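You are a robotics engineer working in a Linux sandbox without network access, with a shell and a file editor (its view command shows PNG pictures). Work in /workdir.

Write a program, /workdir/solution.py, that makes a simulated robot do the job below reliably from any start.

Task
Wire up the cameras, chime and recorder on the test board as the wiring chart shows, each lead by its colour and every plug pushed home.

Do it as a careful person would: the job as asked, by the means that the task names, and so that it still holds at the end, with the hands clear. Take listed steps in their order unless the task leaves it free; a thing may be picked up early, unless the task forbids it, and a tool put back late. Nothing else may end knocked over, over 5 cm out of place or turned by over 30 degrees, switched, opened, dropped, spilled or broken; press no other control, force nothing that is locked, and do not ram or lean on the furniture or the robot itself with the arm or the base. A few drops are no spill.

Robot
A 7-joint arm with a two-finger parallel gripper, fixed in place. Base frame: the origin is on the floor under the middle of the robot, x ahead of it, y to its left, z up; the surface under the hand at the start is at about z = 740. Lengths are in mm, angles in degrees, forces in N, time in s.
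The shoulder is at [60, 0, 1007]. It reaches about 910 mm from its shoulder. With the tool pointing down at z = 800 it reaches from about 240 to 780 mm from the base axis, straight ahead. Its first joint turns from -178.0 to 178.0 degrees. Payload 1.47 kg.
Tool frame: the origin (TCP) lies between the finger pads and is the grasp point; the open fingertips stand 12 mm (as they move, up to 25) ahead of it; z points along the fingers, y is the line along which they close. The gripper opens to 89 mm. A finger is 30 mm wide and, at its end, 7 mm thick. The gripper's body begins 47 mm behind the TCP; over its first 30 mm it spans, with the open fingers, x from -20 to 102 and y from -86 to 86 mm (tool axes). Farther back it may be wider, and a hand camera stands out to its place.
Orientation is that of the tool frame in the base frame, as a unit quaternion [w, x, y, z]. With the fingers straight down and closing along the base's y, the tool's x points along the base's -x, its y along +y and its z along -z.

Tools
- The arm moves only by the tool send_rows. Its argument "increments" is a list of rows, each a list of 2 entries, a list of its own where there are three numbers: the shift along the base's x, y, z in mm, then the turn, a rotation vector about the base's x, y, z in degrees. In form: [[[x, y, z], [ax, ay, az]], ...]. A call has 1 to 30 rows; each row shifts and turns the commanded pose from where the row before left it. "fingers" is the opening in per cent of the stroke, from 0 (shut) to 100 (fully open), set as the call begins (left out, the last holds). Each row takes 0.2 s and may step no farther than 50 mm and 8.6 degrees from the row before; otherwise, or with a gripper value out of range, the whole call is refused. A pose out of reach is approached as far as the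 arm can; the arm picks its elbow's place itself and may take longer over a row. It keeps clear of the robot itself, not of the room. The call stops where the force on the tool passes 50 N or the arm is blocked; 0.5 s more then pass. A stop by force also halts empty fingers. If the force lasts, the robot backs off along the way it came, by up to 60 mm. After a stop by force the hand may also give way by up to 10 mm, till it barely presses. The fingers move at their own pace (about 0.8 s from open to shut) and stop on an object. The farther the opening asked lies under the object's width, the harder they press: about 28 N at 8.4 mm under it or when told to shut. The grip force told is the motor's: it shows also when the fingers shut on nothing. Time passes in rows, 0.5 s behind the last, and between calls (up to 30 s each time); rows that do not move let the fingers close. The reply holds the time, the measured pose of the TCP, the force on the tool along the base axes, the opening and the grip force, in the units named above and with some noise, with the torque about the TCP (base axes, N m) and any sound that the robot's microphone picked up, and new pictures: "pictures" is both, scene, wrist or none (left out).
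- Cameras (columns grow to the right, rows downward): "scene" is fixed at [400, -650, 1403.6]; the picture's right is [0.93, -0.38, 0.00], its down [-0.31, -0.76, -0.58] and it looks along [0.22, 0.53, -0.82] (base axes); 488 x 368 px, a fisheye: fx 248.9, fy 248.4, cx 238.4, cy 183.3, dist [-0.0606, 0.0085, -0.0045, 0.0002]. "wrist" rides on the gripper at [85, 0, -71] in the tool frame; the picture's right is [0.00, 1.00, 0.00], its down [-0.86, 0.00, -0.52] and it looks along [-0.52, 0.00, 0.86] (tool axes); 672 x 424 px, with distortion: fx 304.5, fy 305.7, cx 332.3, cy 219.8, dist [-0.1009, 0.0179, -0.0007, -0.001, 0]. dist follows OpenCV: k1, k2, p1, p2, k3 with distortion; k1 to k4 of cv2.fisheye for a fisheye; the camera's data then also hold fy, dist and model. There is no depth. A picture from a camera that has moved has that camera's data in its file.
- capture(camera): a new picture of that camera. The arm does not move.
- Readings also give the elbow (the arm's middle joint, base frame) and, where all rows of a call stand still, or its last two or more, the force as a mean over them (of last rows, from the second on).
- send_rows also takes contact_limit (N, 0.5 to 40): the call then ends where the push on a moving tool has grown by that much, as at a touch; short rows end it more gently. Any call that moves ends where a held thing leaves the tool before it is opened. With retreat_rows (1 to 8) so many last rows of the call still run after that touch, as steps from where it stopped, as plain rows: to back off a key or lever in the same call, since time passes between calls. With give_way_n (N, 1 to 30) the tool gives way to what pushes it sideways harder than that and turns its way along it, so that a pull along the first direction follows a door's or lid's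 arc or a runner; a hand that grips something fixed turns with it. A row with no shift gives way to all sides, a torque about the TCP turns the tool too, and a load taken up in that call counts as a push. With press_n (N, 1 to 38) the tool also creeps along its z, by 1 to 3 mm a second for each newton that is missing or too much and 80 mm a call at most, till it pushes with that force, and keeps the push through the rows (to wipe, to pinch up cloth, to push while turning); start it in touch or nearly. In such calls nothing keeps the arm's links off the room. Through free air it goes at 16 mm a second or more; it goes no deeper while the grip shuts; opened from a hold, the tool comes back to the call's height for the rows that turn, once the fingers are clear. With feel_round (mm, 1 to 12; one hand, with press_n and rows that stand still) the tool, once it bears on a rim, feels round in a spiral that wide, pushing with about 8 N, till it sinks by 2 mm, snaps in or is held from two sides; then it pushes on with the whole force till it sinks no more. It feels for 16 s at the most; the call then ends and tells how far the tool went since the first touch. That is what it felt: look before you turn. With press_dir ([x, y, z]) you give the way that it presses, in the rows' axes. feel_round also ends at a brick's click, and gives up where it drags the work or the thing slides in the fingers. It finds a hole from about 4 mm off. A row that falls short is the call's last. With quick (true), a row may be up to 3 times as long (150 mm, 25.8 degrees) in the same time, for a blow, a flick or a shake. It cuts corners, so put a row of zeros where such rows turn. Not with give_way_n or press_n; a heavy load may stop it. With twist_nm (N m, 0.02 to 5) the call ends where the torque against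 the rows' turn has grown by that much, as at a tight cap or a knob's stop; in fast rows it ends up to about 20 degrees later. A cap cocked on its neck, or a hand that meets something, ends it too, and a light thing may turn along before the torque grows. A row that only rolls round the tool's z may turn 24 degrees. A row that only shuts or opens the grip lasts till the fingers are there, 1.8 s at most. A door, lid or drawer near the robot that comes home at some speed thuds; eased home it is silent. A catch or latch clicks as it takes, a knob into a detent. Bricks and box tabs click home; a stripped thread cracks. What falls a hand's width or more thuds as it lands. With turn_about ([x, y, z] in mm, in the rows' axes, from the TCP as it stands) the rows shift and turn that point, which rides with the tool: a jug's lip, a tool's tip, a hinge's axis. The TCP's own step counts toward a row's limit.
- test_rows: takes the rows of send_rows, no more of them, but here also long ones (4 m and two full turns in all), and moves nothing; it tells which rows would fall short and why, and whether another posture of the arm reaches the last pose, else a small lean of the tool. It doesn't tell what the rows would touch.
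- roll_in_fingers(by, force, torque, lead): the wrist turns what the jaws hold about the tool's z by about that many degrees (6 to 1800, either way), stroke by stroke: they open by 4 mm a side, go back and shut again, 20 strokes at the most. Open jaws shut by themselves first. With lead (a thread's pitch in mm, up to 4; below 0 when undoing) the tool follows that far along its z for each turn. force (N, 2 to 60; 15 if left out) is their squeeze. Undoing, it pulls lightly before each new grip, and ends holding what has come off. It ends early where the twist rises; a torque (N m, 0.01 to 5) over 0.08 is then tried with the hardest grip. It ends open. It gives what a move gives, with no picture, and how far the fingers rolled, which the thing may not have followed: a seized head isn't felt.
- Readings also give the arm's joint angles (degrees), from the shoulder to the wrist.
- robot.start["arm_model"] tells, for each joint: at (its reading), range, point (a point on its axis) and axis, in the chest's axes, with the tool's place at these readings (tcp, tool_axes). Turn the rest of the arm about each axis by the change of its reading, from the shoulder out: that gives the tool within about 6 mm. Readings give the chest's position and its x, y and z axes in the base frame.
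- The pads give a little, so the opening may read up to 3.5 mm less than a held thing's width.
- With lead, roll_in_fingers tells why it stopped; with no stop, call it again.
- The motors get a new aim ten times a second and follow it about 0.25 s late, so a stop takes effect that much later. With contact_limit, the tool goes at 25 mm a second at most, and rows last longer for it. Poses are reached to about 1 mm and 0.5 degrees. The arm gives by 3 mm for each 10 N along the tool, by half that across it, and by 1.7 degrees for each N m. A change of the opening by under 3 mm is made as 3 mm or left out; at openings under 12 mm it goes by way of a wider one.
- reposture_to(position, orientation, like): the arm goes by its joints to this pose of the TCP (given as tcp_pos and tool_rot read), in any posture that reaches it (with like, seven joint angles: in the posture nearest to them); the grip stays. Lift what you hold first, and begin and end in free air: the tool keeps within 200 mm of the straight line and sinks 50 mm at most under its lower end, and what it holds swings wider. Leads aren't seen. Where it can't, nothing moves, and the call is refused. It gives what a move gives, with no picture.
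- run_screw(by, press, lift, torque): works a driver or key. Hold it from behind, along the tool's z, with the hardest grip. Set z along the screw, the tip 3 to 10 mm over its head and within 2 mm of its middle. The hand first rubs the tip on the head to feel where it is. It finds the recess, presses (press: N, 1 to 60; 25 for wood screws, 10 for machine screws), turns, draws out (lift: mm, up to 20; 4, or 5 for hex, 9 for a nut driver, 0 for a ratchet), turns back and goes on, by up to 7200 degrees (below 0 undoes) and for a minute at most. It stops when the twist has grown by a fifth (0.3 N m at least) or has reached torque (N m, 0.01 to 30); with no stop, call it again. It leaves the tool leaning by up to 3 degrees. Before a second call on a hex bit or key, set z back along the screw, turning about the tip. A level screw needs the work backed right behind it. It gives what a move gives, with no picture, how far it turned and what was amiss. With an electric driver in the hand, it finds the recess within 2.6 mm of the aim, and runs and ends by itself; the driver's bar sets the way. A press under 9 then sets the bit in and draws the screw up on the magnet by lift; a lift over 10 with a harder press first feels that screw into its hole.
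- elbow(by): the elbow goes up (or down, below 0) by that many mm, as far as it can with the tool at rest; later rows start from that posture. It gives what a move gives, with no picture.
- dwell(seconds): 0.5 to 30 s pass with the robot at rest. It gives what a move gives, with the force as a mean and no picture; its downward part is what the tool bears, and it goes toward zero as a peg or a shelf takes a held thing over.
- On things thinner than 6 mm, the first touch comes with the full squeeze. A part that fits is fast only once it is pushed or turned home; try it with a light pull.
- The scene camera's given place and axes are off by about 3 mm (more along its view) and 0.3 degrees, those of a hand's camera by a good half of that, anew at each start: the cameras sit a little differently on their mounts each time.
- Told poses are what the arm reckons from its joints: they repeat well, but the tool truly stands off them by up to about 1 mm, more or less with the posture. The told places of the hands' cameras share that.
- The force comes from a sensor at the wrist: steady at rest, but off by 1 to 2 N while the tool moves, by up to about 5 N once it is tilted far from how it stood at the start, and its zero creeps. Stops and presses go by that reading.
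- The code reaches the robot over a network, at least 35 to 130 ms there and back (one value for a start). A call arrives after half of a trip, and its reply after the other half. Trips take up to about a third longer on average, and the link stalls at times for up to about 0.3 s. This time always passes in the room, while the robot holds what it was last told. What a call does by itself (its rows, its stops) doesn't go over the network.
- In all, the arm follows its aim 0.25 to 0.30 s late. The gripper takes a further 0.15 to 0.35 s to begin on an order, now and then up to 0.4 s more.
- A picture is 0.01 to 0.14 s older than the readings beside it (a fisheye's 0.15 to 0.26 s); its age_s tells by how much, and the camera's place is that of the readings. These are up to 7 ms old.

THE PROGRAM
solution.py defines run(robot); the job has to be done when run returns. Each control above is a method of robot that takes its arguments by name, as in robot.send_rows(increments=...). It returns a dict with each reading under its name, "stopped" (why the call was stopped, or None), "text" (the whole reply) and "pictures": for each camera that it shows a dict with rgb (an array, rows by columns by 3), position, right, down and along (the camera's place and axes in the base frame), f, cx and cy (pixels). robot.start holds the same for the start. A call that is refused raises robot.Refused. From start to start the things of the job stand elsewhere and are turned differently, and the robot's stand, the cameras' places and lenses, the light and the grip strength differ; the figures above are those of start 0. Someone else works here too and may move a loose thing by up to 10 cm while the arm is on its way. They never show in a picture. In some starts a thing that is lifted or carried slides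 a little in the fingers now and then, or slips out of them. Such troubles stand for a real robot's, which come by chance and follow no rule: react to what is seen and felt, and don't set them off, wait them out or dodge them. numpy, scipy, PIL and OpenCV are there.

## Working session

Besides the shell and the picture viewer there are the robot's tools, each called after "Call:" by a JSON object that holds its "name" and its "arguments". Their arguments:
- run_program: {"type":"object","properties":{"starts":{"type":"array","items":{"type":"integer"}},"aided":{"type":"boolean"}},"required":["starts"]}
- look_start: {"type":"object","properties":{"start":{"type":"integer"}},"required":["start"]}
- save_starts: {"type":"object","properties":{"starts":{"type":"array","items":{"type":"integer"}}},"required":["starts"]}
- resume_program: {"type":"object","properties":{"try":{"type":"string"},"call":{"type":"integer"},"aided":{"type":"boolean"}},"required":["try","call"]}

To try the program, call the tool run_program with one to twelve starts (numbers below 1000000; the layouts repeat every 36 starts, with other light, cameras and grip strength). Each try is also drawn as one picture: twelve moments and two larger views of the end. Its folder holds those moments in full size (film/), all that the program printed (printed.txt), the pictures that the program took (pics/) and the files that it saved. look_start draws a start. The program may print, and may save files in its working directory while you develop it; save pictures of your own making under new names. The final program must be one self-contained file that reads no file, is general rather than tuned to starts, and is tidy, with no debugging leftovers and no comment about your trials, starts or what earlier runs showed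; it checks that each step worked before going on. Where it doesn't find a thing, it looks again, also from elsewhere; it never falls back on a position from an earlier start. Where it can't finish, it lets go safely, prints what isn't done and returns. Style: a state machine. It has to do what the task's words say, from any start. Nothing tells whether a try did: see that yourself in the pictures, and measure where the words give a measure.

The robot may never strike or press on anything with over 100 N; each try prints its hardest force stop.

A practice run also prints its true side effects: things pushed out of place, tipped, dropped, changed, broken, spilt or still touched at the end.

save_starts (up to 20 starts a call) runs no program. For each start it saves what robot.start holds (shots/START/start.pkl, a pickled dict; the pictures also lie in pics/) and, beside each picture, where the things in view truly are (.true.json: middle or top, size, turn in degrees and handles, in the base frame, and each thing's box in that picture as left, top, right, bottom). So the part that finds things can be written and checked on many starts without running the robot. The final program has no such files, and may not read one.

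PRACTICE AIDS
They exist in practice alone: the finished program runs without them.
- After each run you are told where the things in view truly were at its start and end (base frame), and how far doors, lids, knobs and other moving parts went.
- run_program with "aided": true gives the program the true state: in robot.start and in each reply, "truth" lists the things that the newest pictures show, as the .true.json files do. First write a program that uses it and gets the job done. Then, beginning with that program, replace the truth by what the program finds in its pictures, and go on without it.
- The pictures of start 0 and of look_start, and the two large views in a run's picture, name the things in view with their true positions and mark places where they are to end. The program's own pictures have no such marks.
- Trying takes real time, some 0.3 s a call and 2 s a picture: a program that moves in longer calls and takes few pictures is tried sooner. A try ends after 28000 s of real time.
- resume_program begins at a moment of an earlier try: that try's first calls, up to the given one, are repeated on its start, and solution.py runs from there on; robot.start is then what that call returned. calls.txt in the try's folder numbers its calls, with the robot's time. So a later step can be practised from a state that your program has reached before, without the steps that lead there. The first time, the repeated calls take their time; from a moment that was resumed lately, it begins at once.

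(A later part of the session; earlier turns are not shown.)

View /workdir/tmp/m0.png

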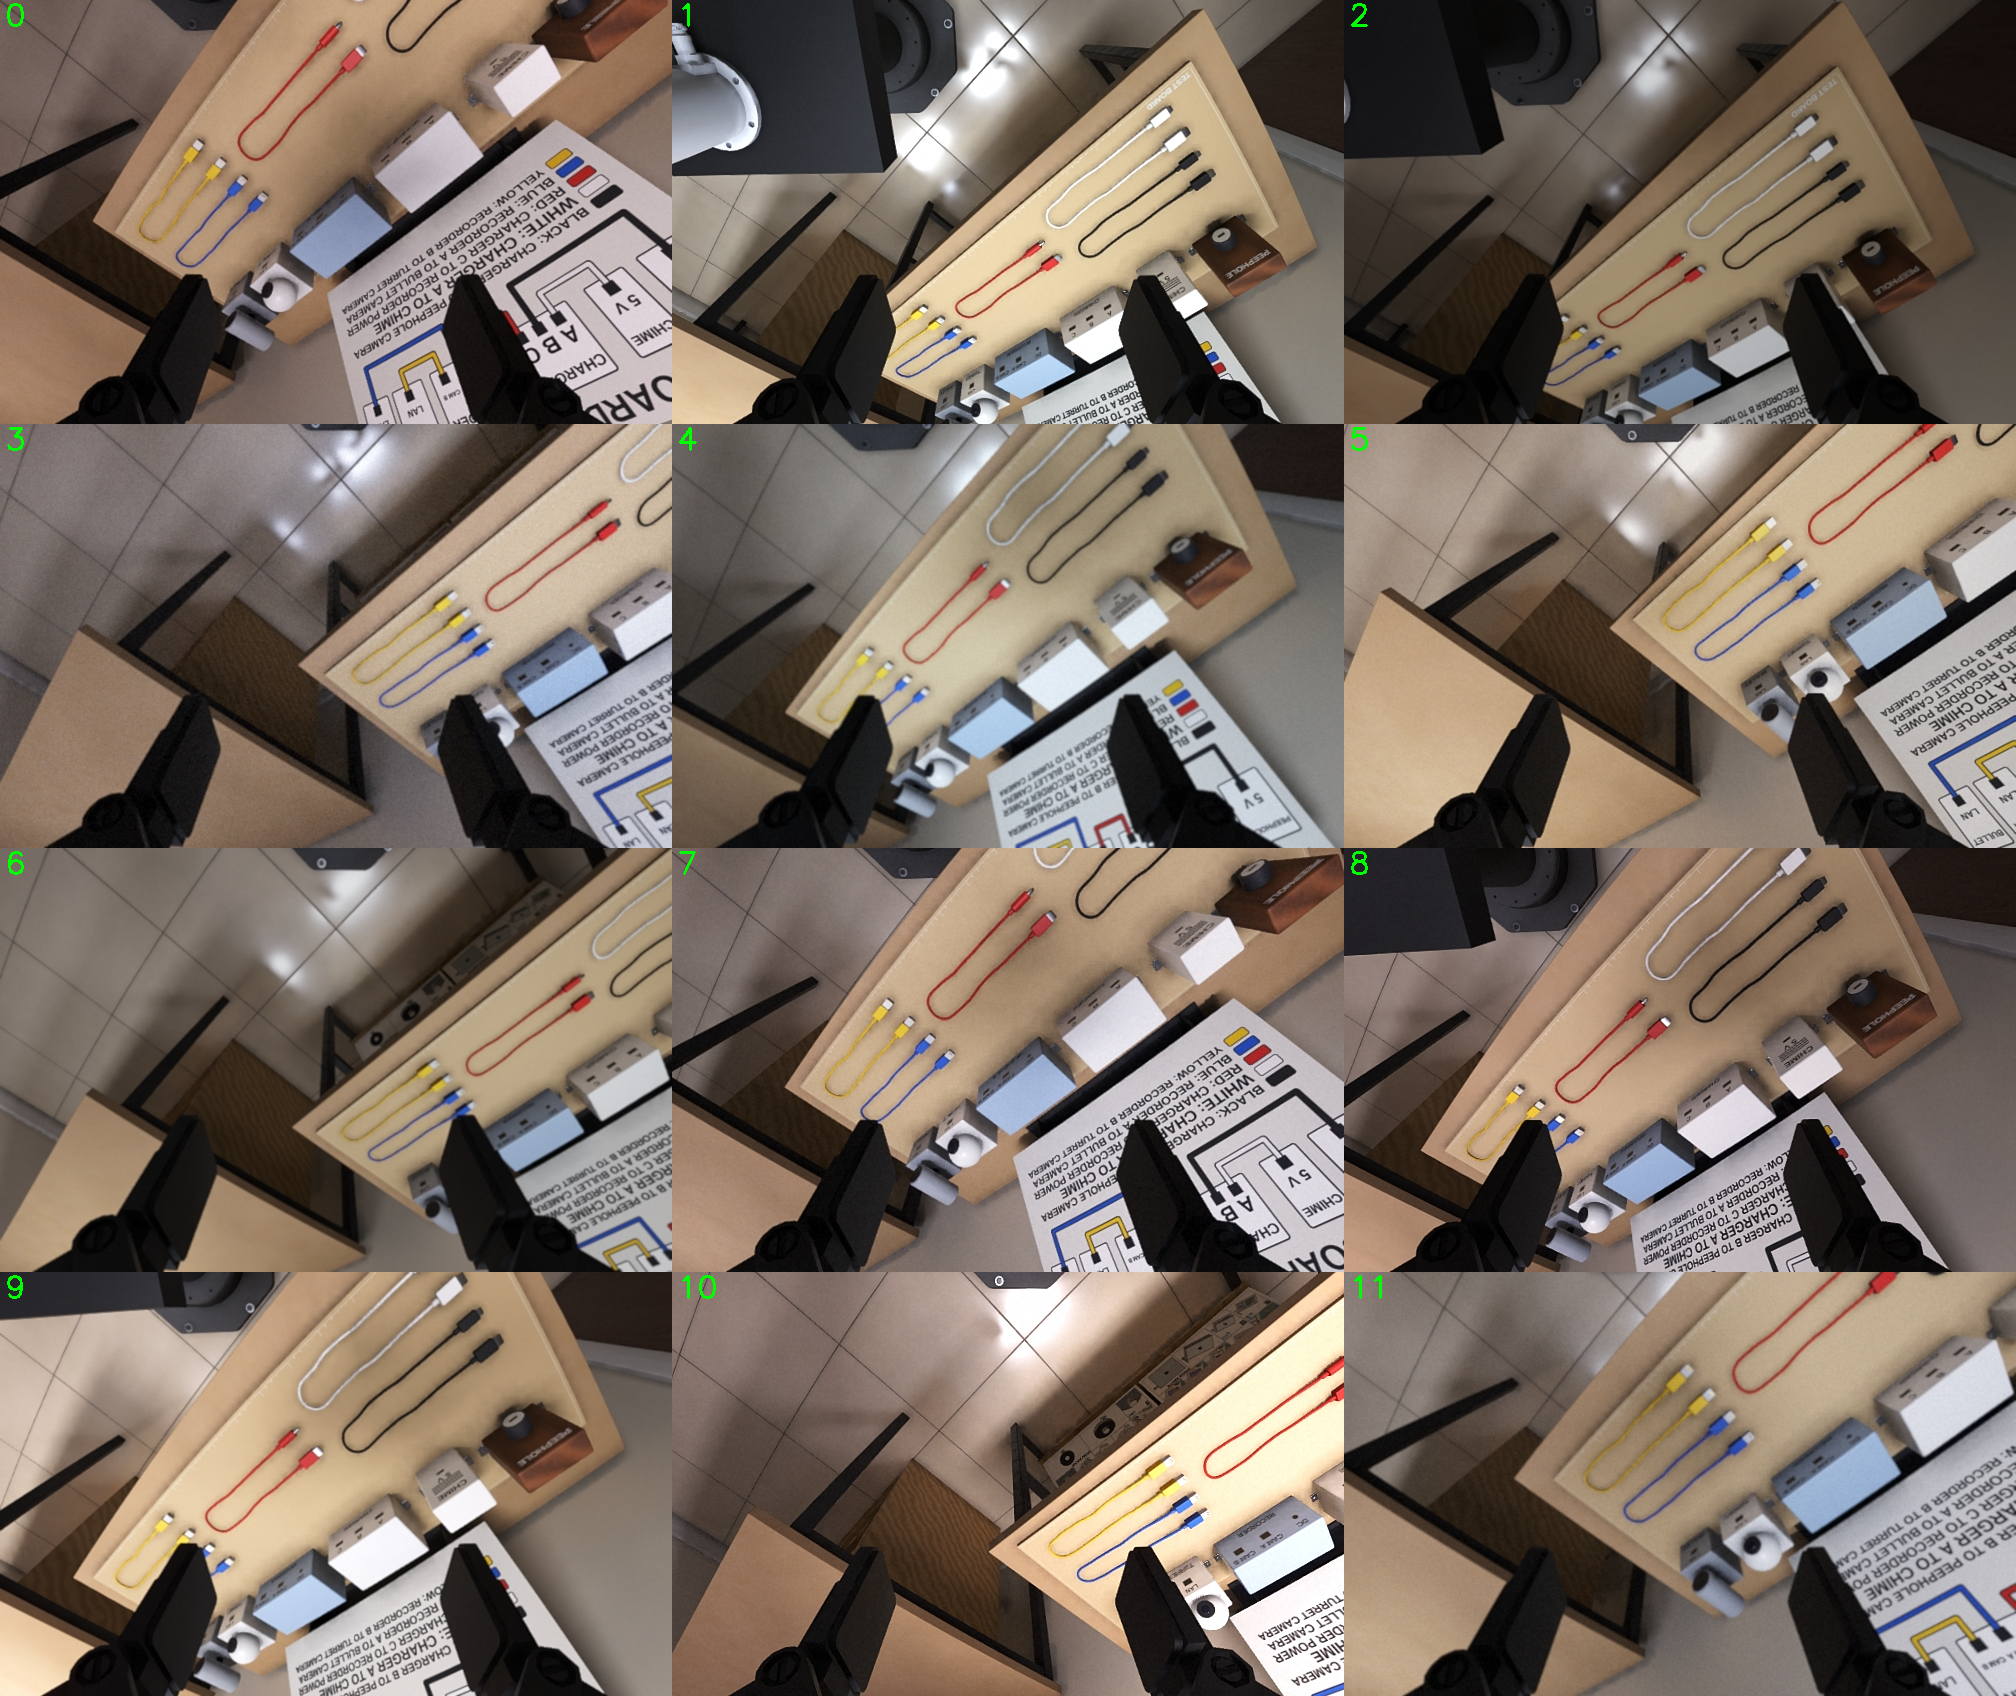

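View /workdir/tmp/m1.png

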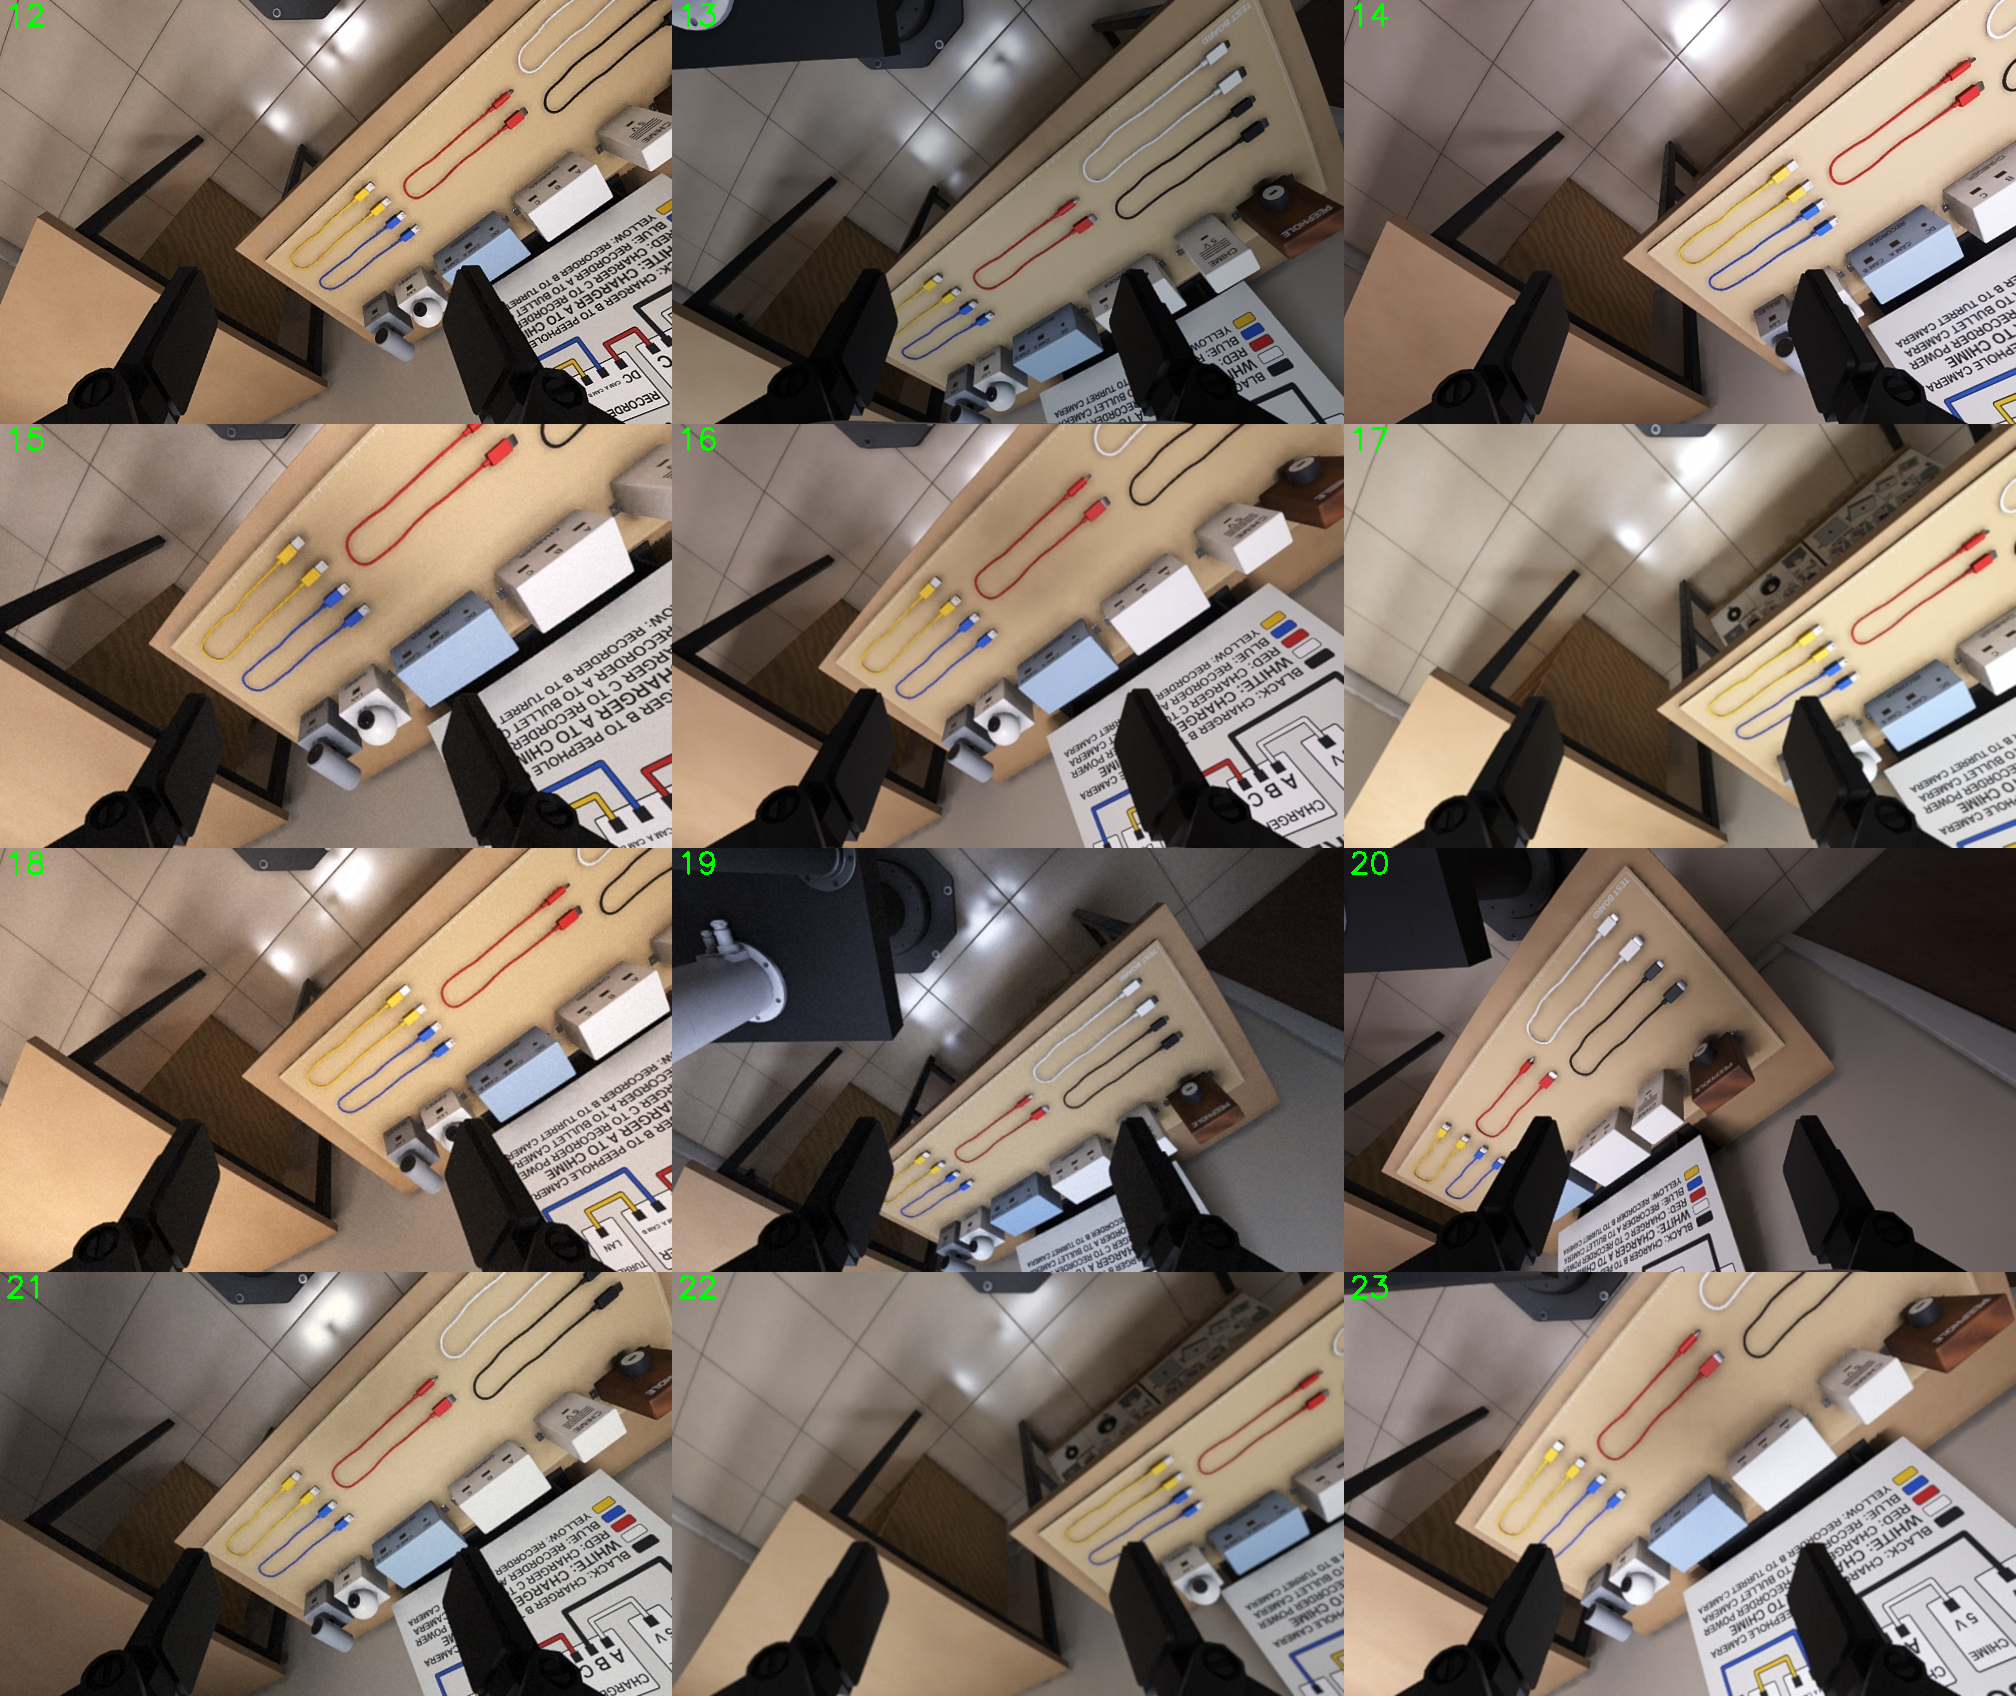

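View /workdir/tmp/m2.png

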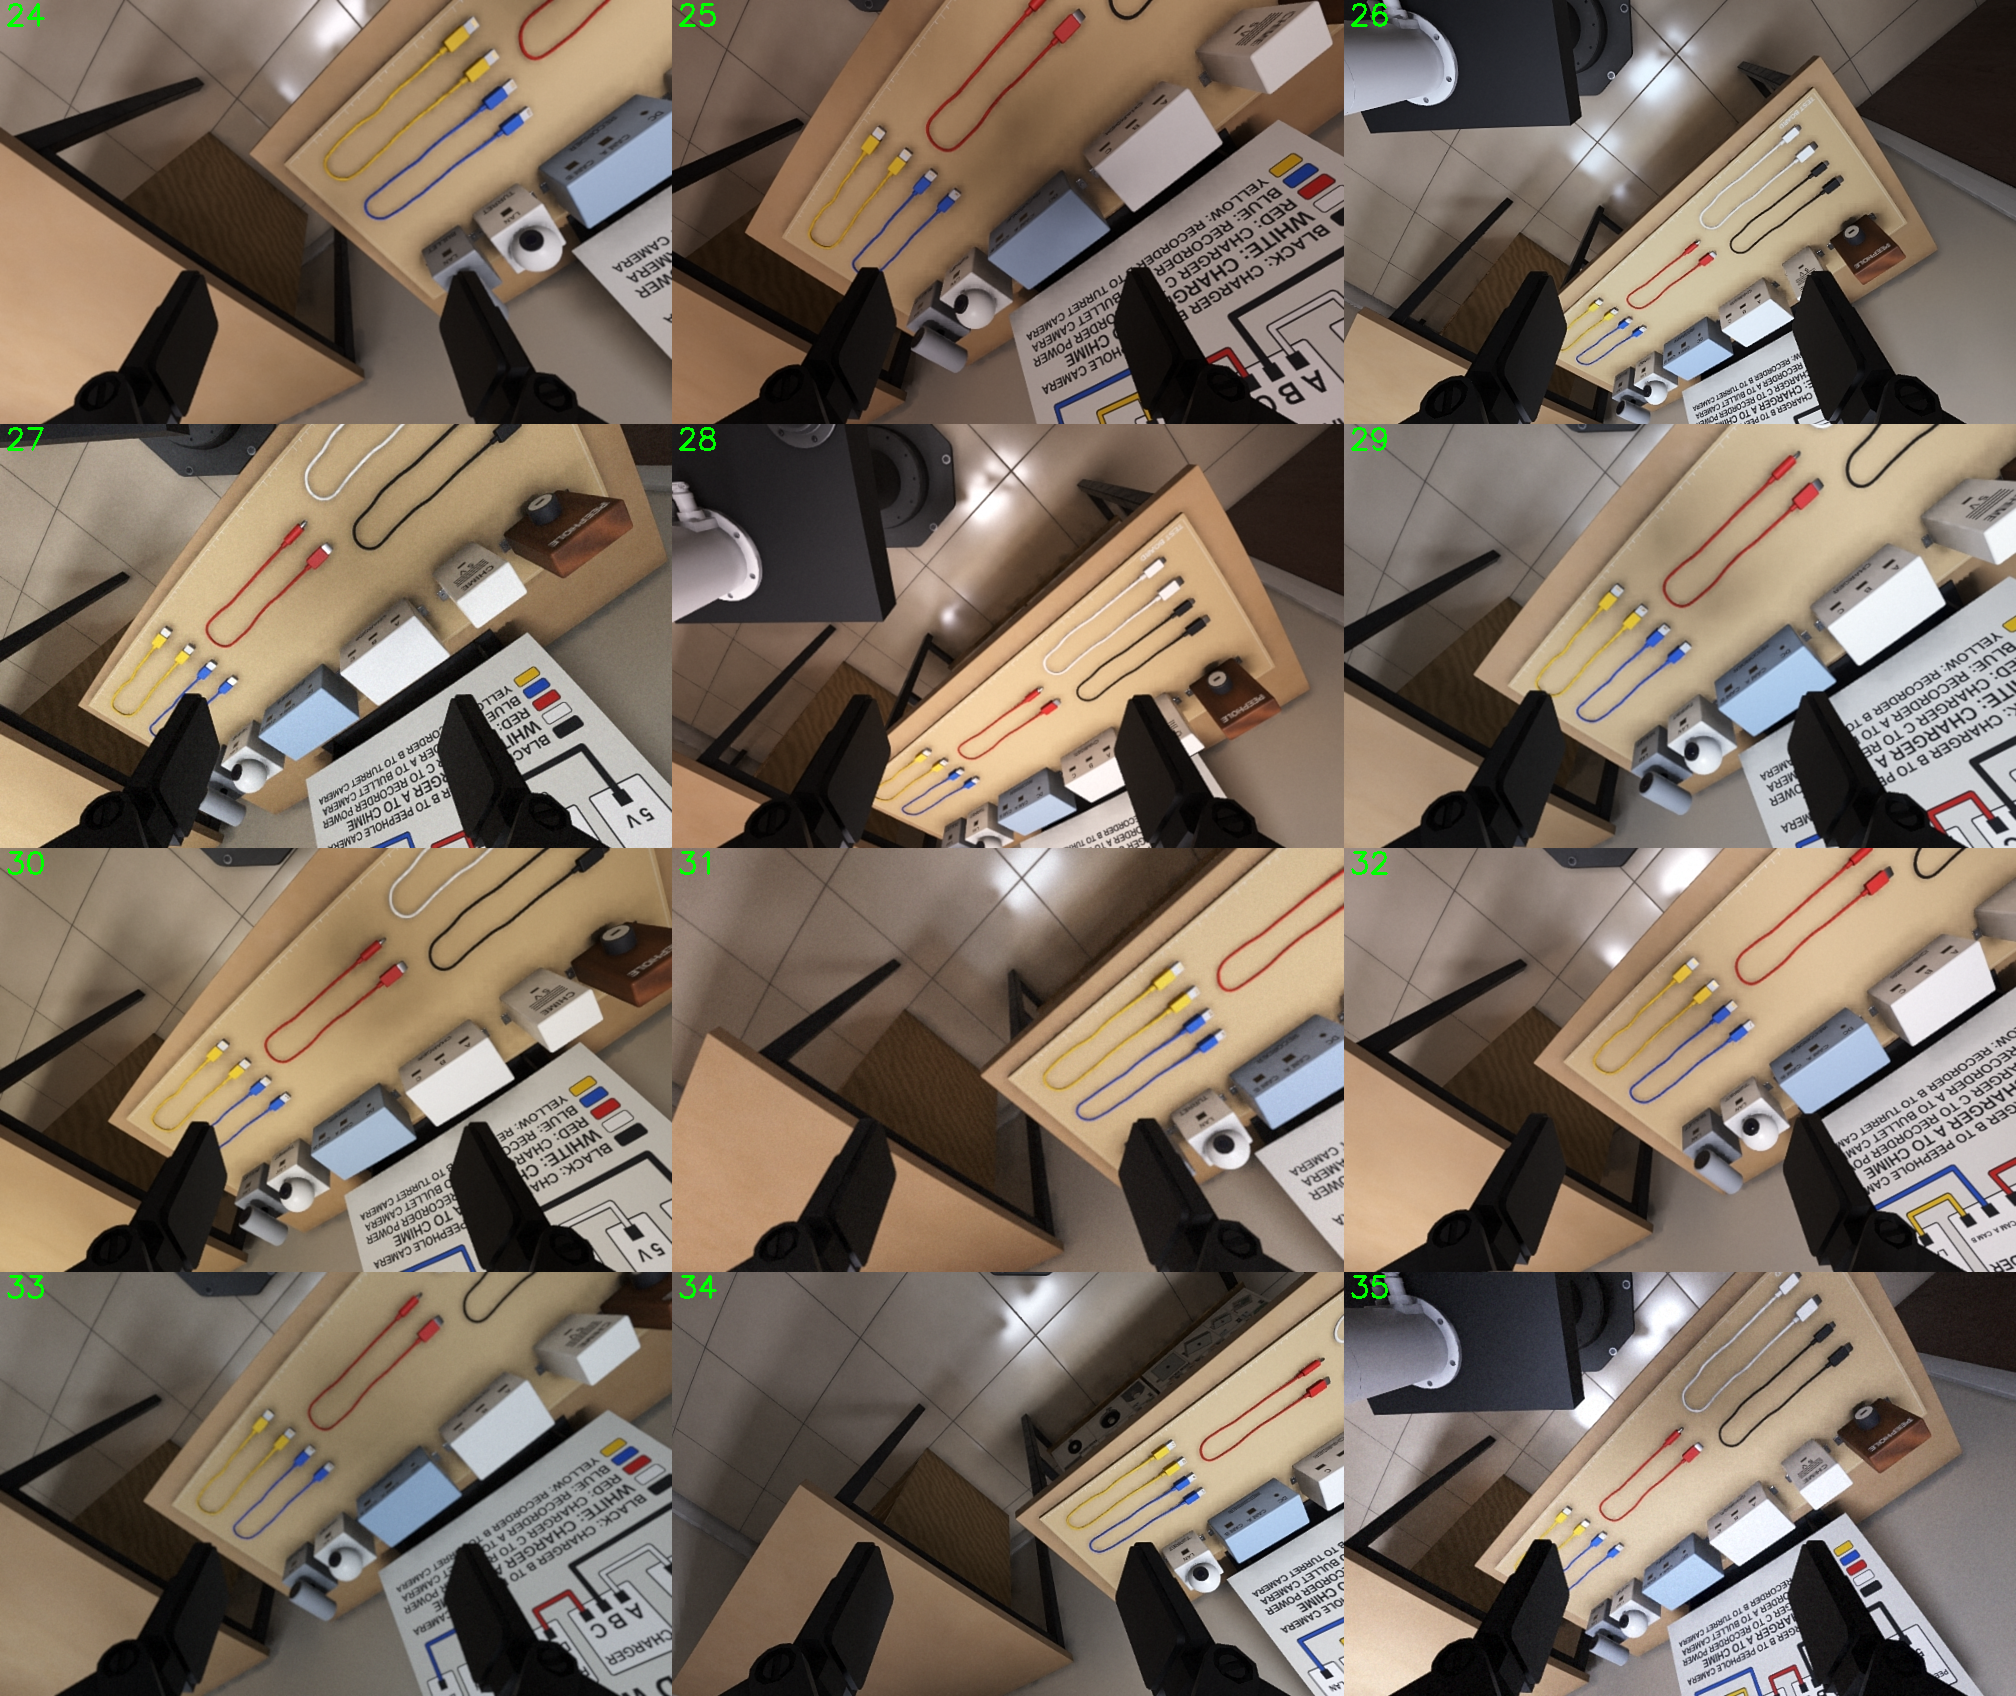

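```bash
cd /workdir
cat > solution.py <<'E'
import numpy as np, pickle, os
from scipy.spatial.transform import Rotation as Ro
def q2R(q): return Ro.from_quat([q[1],q[2],q[3],q[0]]).as_matrix()
def R2q(R):
    q=Ro.from_matrix(R).as_quat(); return [q[3],q[0],q[1],q[2]]
def run(robot):
    print(os.getcwd(), os.listdir('.'))
    st=robot.start
    print(st.get('truth'))
    print([a for a in dir(robot) if not a.startswith('_')])
    c=np.array([387,406,748.]); B=Ro.from_euler('z',-45,degrees=True).as_matrix()
    def ori(head,tilt):
        # head: direction (board frame, deg) in which the camera looks
        return B@Ro.from_euler('z',head,degrees=True).as_matrix()@Ro.from_euler('y',-tilt,degrees=True).as_matrix()@np.diag([-1,1,-1.])
    cur=[st]
    def go(p,R,pic='wrist',fingers=None):
        p=c+B@np.array(p,float)
        p0=np.array(cur[0]['tcp_pos']);R0=q2R(cur[0]['tool_rot'])
        rv=Ro.from_matrix(R@R0.T).as_rotvec(degrees=True)
        n=int(max(np.linalg.norm(p-p0)/30,np.linalg.norm(rv)/7))+1
        kw={} if fingers is None else {'fingers':fingers}
        if pic: kw['pictures']=pic
        r=robot.send_rows(increments=[[list((p-p0)/n),list(rv/n)]]*n+[[[0,0,0],[0,0,0]]],**kw)
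        cur[0]=r; print(r['text']); print(r.get('truth'))
        return r
    go([0,-120,250],ori(90,0))
    go([0,-60,230],ori(90,50))
    go([-20,-20,70],ori(90,35))
    go([-180,-20,70],ori(90,35))
    go([-320,-20,70],ori(90,35))
    go([-20,-20,120],ori(90,35),None)
    r=robot.reposture_to(position=list(c+B@np.array([150,-80,200.])),orientation=R2q(ori(90,35)),like=[20,0,0,90,0,90,160]);cur[0]=r;print(r['text'])
    go([160,-20,70],ori(90,35))
    go([310,-20,70],ori(90,35))
    go([170,-70,120],ori(180,0),None)
    go([170,-74,30],ori(180,0))
    go([-80,-75,30],ori(180,0))
    go([-320,-75,30],ori(180,0))
E
```

```text
(no output)
```

Call:
{"name": "run_program", "arguments": {"starts": [0], "aided": true}}

```text
start 0: the program ran to its end; ended at 35 s after 13 calls; force stops 0; side effects: none; picture: runs/004_start0/film.png
truly, at the start (base frame, mm): black lead middle [208.0, 534.0, 750.0]; white lead middle [152.0, 478.0, 750.0]; red lead middle [357.0, 330.0, 750.0]; red usb plug middle [290.0, 425.0, 752.0], turned 45.0 degrees; red round plug middle [262.0, 396.0, 753.0], turned 45.0 degrees; blue lead middle [563.0, 183.0, 751.0]; blue network plug middle [494.0, 279.0, 754.0], turned 45.0 degrees; blue network plug middle [466.0, 251.0, 754.0], turned 45.0 degrees; yellow lead middle [506.0, 126.0, 751.0]; yellow network plug middle [437.0, 222.0, 754.0], turned 45.0 degrees; yellow network plug middle [409.0, 194.0, 754.0], turned 45.0 degrees; test board middle [387.0, 406.0, 799.0], turned -45.0 degrees; light switch rocker middle [378.0, 802.0, 1193.0], turned to 7.0 degrees (shut -7.0, open 7.0)
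truly, at the end (base frame, mm): black lead middle [208.0, 534.0, 750.0]; black usb plug middle [141.0, 629.0, 752.0], turned 45.0 degrees; black small usb plug middle [113.0, 600.0, 752.0], turned 45.0 degrees; white lead middle [152.0, 478.0, 750.0]; white usb plug middle [84.0, 572.0, 752.0], turned 45.0 degrees; white small usb plug middle [56.0, 544.0, 752.0], turned 45.0 degrees; red lead middle [357.0, 330.0, 750.0]; blue lead middle [563.0, 183.0, 751.0]; yellow lead middle [506.0, 126.0, 751.0]; dome camera leaflet middle [306.0, 654.0, 533.0], turned -45.0 degrees; test board middle [387.0, 406.0, 799.0], turned -45.0 degrees
truly, parts that move: light switch rocker turns from -7 (shut) to 7 (open) degrees: 7 at the start, 7 to 7 on the way, 7 at the end
 {'name': 'dome camera leaflet', 'centre': [306.0, 654.0, 533.0], 'size': [420.0, 193.0, 265.0], 'yaw': -45.0, 'tilt': 0, 'foot_top_z': [400.0, 665.0]}, {'name': 'shipping box leaflet', 'centre': [611.0, 348.0, 533.0], 'size': [420.0, 193.0, 265.0], 'yaw': -45.0, 'tilt': 0, 'foot_top_z': [400.0, 665.0]}]
time: 34.5
tcp_pos: [107.4, 578.6, 777.4]
tool_rot: [0.001, 0.924, -0.383, 0.0]
wrist_force: [0.0, 0.4, 0.4]
wrist_torque: [-0.06, 0.0, 0.0]
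gripper_width: 88.8
grip_force: 0.0
joint angles: [65.4, 37.5, 23.0, 100.4, -19.2, 46.0, 142.6]
elbow: [132.0, 205.9, 1210.1]
joints allow a turn about the tool's z of: [60.0, -340.0]
chest position: [-0.1, 0.0, 1007.0]
chest axes: [[1.0, 0.0001, 0.0], [-0.0001, 1.0, 0.0], [0.0, 0.0, 1.0]]
[{'name': 'black lead', 'centre': [208.0, 534.0, 750.0], 'corners': [[126.0, 588.0, 752.0], [258.0, 468.0, 750.0], [279.0, 487.0, 750.0], [155.0, 615.0, 752.0]], 'top_z': 753.0}, {'name': 'black usb plug', 'centre': [141.0, 629.0, 752.0], 'size': [16.0, 9.0, 43.0], 'yaw': 45.0, 'tilt': 90, 'foot_top_z': [748.0, 757.0]}, {'name': 'black small usb plug', 'centre': [113.0, 600.0, 752.0], 'size': [13.0, 8.0, 38.0], 'yaw': 45.0, 'tilt': 90, 'foot_top_z': [748.0, 756.0]}, {'name': 'white lead', 'centre': [152.0, 478.0, 750.0], 'corners': [[69.0, 531.0, 752.0], [202.0, 411.0, 750.0], [222.0, 430.0, 750.0], [99.0, 558.0, 752.0]], 'top_z': 753.0}, {'name': 'white usb plug', 'centre': [84.0, 572.0, 752.0], 'size': [16.0, 9.0, 43.0], 'yaw': 45.0, 'tilt': 90, 'foot_top_z': [748.0, 757.0]}, {'name': 'white small usb plug', 'centre': [56.0, 544.0, 752.0], 'size': [13.0, 8.0, 38.0], 'yaw': 45.0, 'tilt': 90, 'foot_top_z': [748.0, 756.0]}, {'name': 'red lead', 'centre': [357.0, 330.0, 750.0], 'corners': [[277.0, 382.0, 753.0], [397.0, 263.0, 750.0], [424.0, 286.0, 750.0], [305.0, 410.0, 752.0]], 'top_z': 754.0}, {'name': 'blue lead', 'centre': [563.0, 183.0, 751.0], 'corners': [[481.0, 236.0, 754.0], [610.0, 113.0, 750.0], [630.0, 132.0, 750.0], [509.0, 264.0, 754.0]], 'top_z': 754.0}, {'name': 'yellow lead', 'centre': [506.0, 126.0, 751.0], 'corners': [[425.0, 179.0, 754.0], [554.0, 59.0, 750.0], [573.0, 79.0, 750.0], [453.0, 207.0, 754.0]], 'top_z': 754.0}, {'name': 'dome camera leaflet', 'centre': [306.0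, 654.0, 533.0], 'size': [420.0, 193.0, 265.0], 'yaw': -45.0, 'tilt': 0, 'foot_top_z': [400.0, 665.0]}, {'name': 'test board', 'centre': [387.0, 406.0, 799.0], 'size': [800.0, 330.0, 119.0], 'yaw': -45.0, 'tilt': 0, 'foot_top_z': [740.0, 859.0]}]
```

```bash
cd /workdir; ls runs/004_start0 runs/004_start0/pics; cat runs/004_start0/calls.txt | cut -c1-150; head -c 600 runs/004_start0/printed.txt; grep -E "^(tcp_pos|joint angles|stopped|joints allow|\['cap)" runs/004_start0/printed.txt
```

```text
runs/004_start0:
calls.txt
film
film.png
pics
printed.txt
solution.py

runs/004_start0/pics:
000_scene.json
000_scene.png
000_wrist.json
000_wrist.png
001_wrist.json
001_wrist.png
002_wrist.json
002_wrist.png
003_wrist.json
003_wrist.png
005_wrist.json
005_wrist.png
006_wrist.json
006_wrist.png
011_wrist.json
011_wrist.png
012_wrist.json
012_wrist.png
015_wrist.json
015_wrist.png
016_wrist.json
016_wrist.png
017_wrist.json
017_wrist.png
1 2.2 s send_rows
2 4.7 s send_rows
3 6.8 s send_rows
4 8.8 s send_rows
5 11.0 s send_rows
6 14.1 s send_rows
7 19.8 s reposture_to
8 21.7 s send_rows
9 23.8 s send_rows
10 27.5 s send_rows
11 29.1 s send_rows
12 31.8 s send_rows
13 34.5 s send_rows
/workdir/runs/004_start0 ['.link', 'solution.py', 'printed.txt', 'pics']
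[{'name': 'black lead', 'centre': [208.0, 534.0, 750.0], 'corners': [[126.0, 588.0, 752.0], [258.0, 468.0, 750.0], [279.0, 487.0, 750.0], [155.0, 615.0, 752.0]], 'top_z': 753.0}, {'name': 'white lead', 'centre': [152.0, 478.0, 750.0], 'corners': [[69.0, 531.0, 752.0], [202.0, 411.0, 750.0], [222.0, 430.0, 750.0], [99.0, 558.0, 752.0]], 'top_z': 753.0}, {'name': 'red lead', 'centre': [357.0, 330.0, 750.0], 'corners': [[277.0, 382.0, 753.0], [397.0, 263.0, 750.0], [424.0, 286.0, 750.0], [305.0, 410.0, 752.0]], 'top_z': 754.tcp_pos: [301.6, 321.2, 998.2]
joint angles: [53.8, -14.1, -0.6, 126.5, -0.2, 67.6, -171.6]
joints allow a turn about the tool's z of: [360.0, 0.0]
tcp_pos: [345.1, 363.7, 978.1]
joint angles: [24.2, -21.7, 23.2, 159.9, -25.2, -10.9, -148.3]
joints allow a turn about the tool's z of: [360.0, -80.0]
tcp_pos: [359.2, 406.1, 818.3]
joint angles: [-83.9, -18.7, 134.3, 146.9, -23.5, -16.7, -144.0]
joints allow a turn about the tool's z of: [360.0, -120.0]
tcp_pos: [245.5, 518.5, 818.1]
joint angles: [-59.5, -27.6, 131.5, 135.7, -12.0, -4.8, -131.7]
joints allow a turn about the tool's z of: [50.0, -90.0]
tcp_pos: [146.2, 618.1, 818.7]
joint angles: [-62.3, -34.5, 144.5, 114.5, -25.1, 12.4, -110.2]
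joints allow a turn about the tool's z of: [0.0, -80.0]
tcp_pos: [358.5, 405.5, 867.8]
joint angles: [-75.0, -7.9, 121.9, 144.8, -45.5, -6.1, -129.1]
joints allow a turn about the tool's z of: [360.0, -60.0]
tcp_pos: [436.9, 243.1, 947.7]
joint angles: [-8.2, -24.3, 42.3, 149.8, 61.7, 23.9, 118.9]
tcp_pos: [485.6, 279.0, 818.0]
joint angles: [12.2, 17.7, 28.7, 127.8, 116.1, -4.3, 54.9]
joints allow a turn about the tool's z of: [180.0, -250.0]
tcp_pos: [591.9, 172.5, 818.6]
joint angles: [-4.5, 21.6, 25.3, 126.3, 69.5, 7.1, 84.2]
joints allow a turn about the tool's z of: [90.0, -360.0]
tcp_pos: [457.5, 237.0, 867.9]
joint angles: [14.5, 6.5, 16.5, 126.9, -2.4, 46.9, 77.5]
joints allow a turn about the tool's z of: [100.0, -290.0]
tcp_pos: [453.9, 233.6, 777.4]
joint angles: [15.9, 17.2, 14.4, 131.0, -7.6, 32.6, 81.1]
joints allow a turn about the tool's z of: [100.0, -290.0]
tcp_pos: [277.8, 408.8, 778.5]
joint angles: [40.5, 18.4, 21.1, 129.9, -12.5, 33.4, 116.0]
joints allow a turn about the tool's z of: [70.0, -330.0]
tcp_pos: [107.4, 578.6, 777.4]
joint angles: [65.4, 37.5, 23.0, 100.4, -19.2, 46.0, 142.6]
joints allow a turn about the tool's z of: [60.0, -340.0]
```

```bash
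cd /workdir; cat > mk.py <<'E'
import sys,cv2,numpy as np
# usage: mk.py out cols scale files...
out,cols,sc=sys.argv[1],int(sys.argv[2]),float(sys.argv[3])
ims=[]
for f in sys.argv[4:]:
    crop=None
    if '@' in f: f,c=f.split('@'); crop=list(map(int,c.split(',')))
    im=cv2.imread(f)
    if crop: im=im[crop[1]:crop[3],crop[0]:crop[2]]
    im=cv2.resize(im,None,fx=sc,fy=sc,interpolation=cv2.INTER_CUBIC if sc>1 else cv2.INTER_AREA)
    cv2.putText(im,f.split('/')[-1][:-4][:14],(3,14),0,0.5,(0,255,0),1)
    ims.append(im)
h=max(i.shape[0] for i in ims);w=max(i.shape[1] for i in ims)
ims=[cv2.copyMakeBorder(i,0,h-i.shape[0],0,w-i.shape[1],0) for i in ims]
while len(ims)%cols: ims.append(ims[0]*0)
cv2.imwrite(out,np.vstack([np.hstack(ims[i:i+cols]) for i in range(0,len(ims),cols)]))
E
P=runs/004_start0/pics; python3 mk.py tmp/a.png 2 1 $P/001_wrist.png $P/002_wrist.png $P/003_wrist.png $P/005_wrist.png $P/006_wrist.png $P/011_wrist.png $P/012_wrist.png $P/015_wrist.png $P/016_wrist.png $P/017_wrist.png
```

```text
(no output)
```

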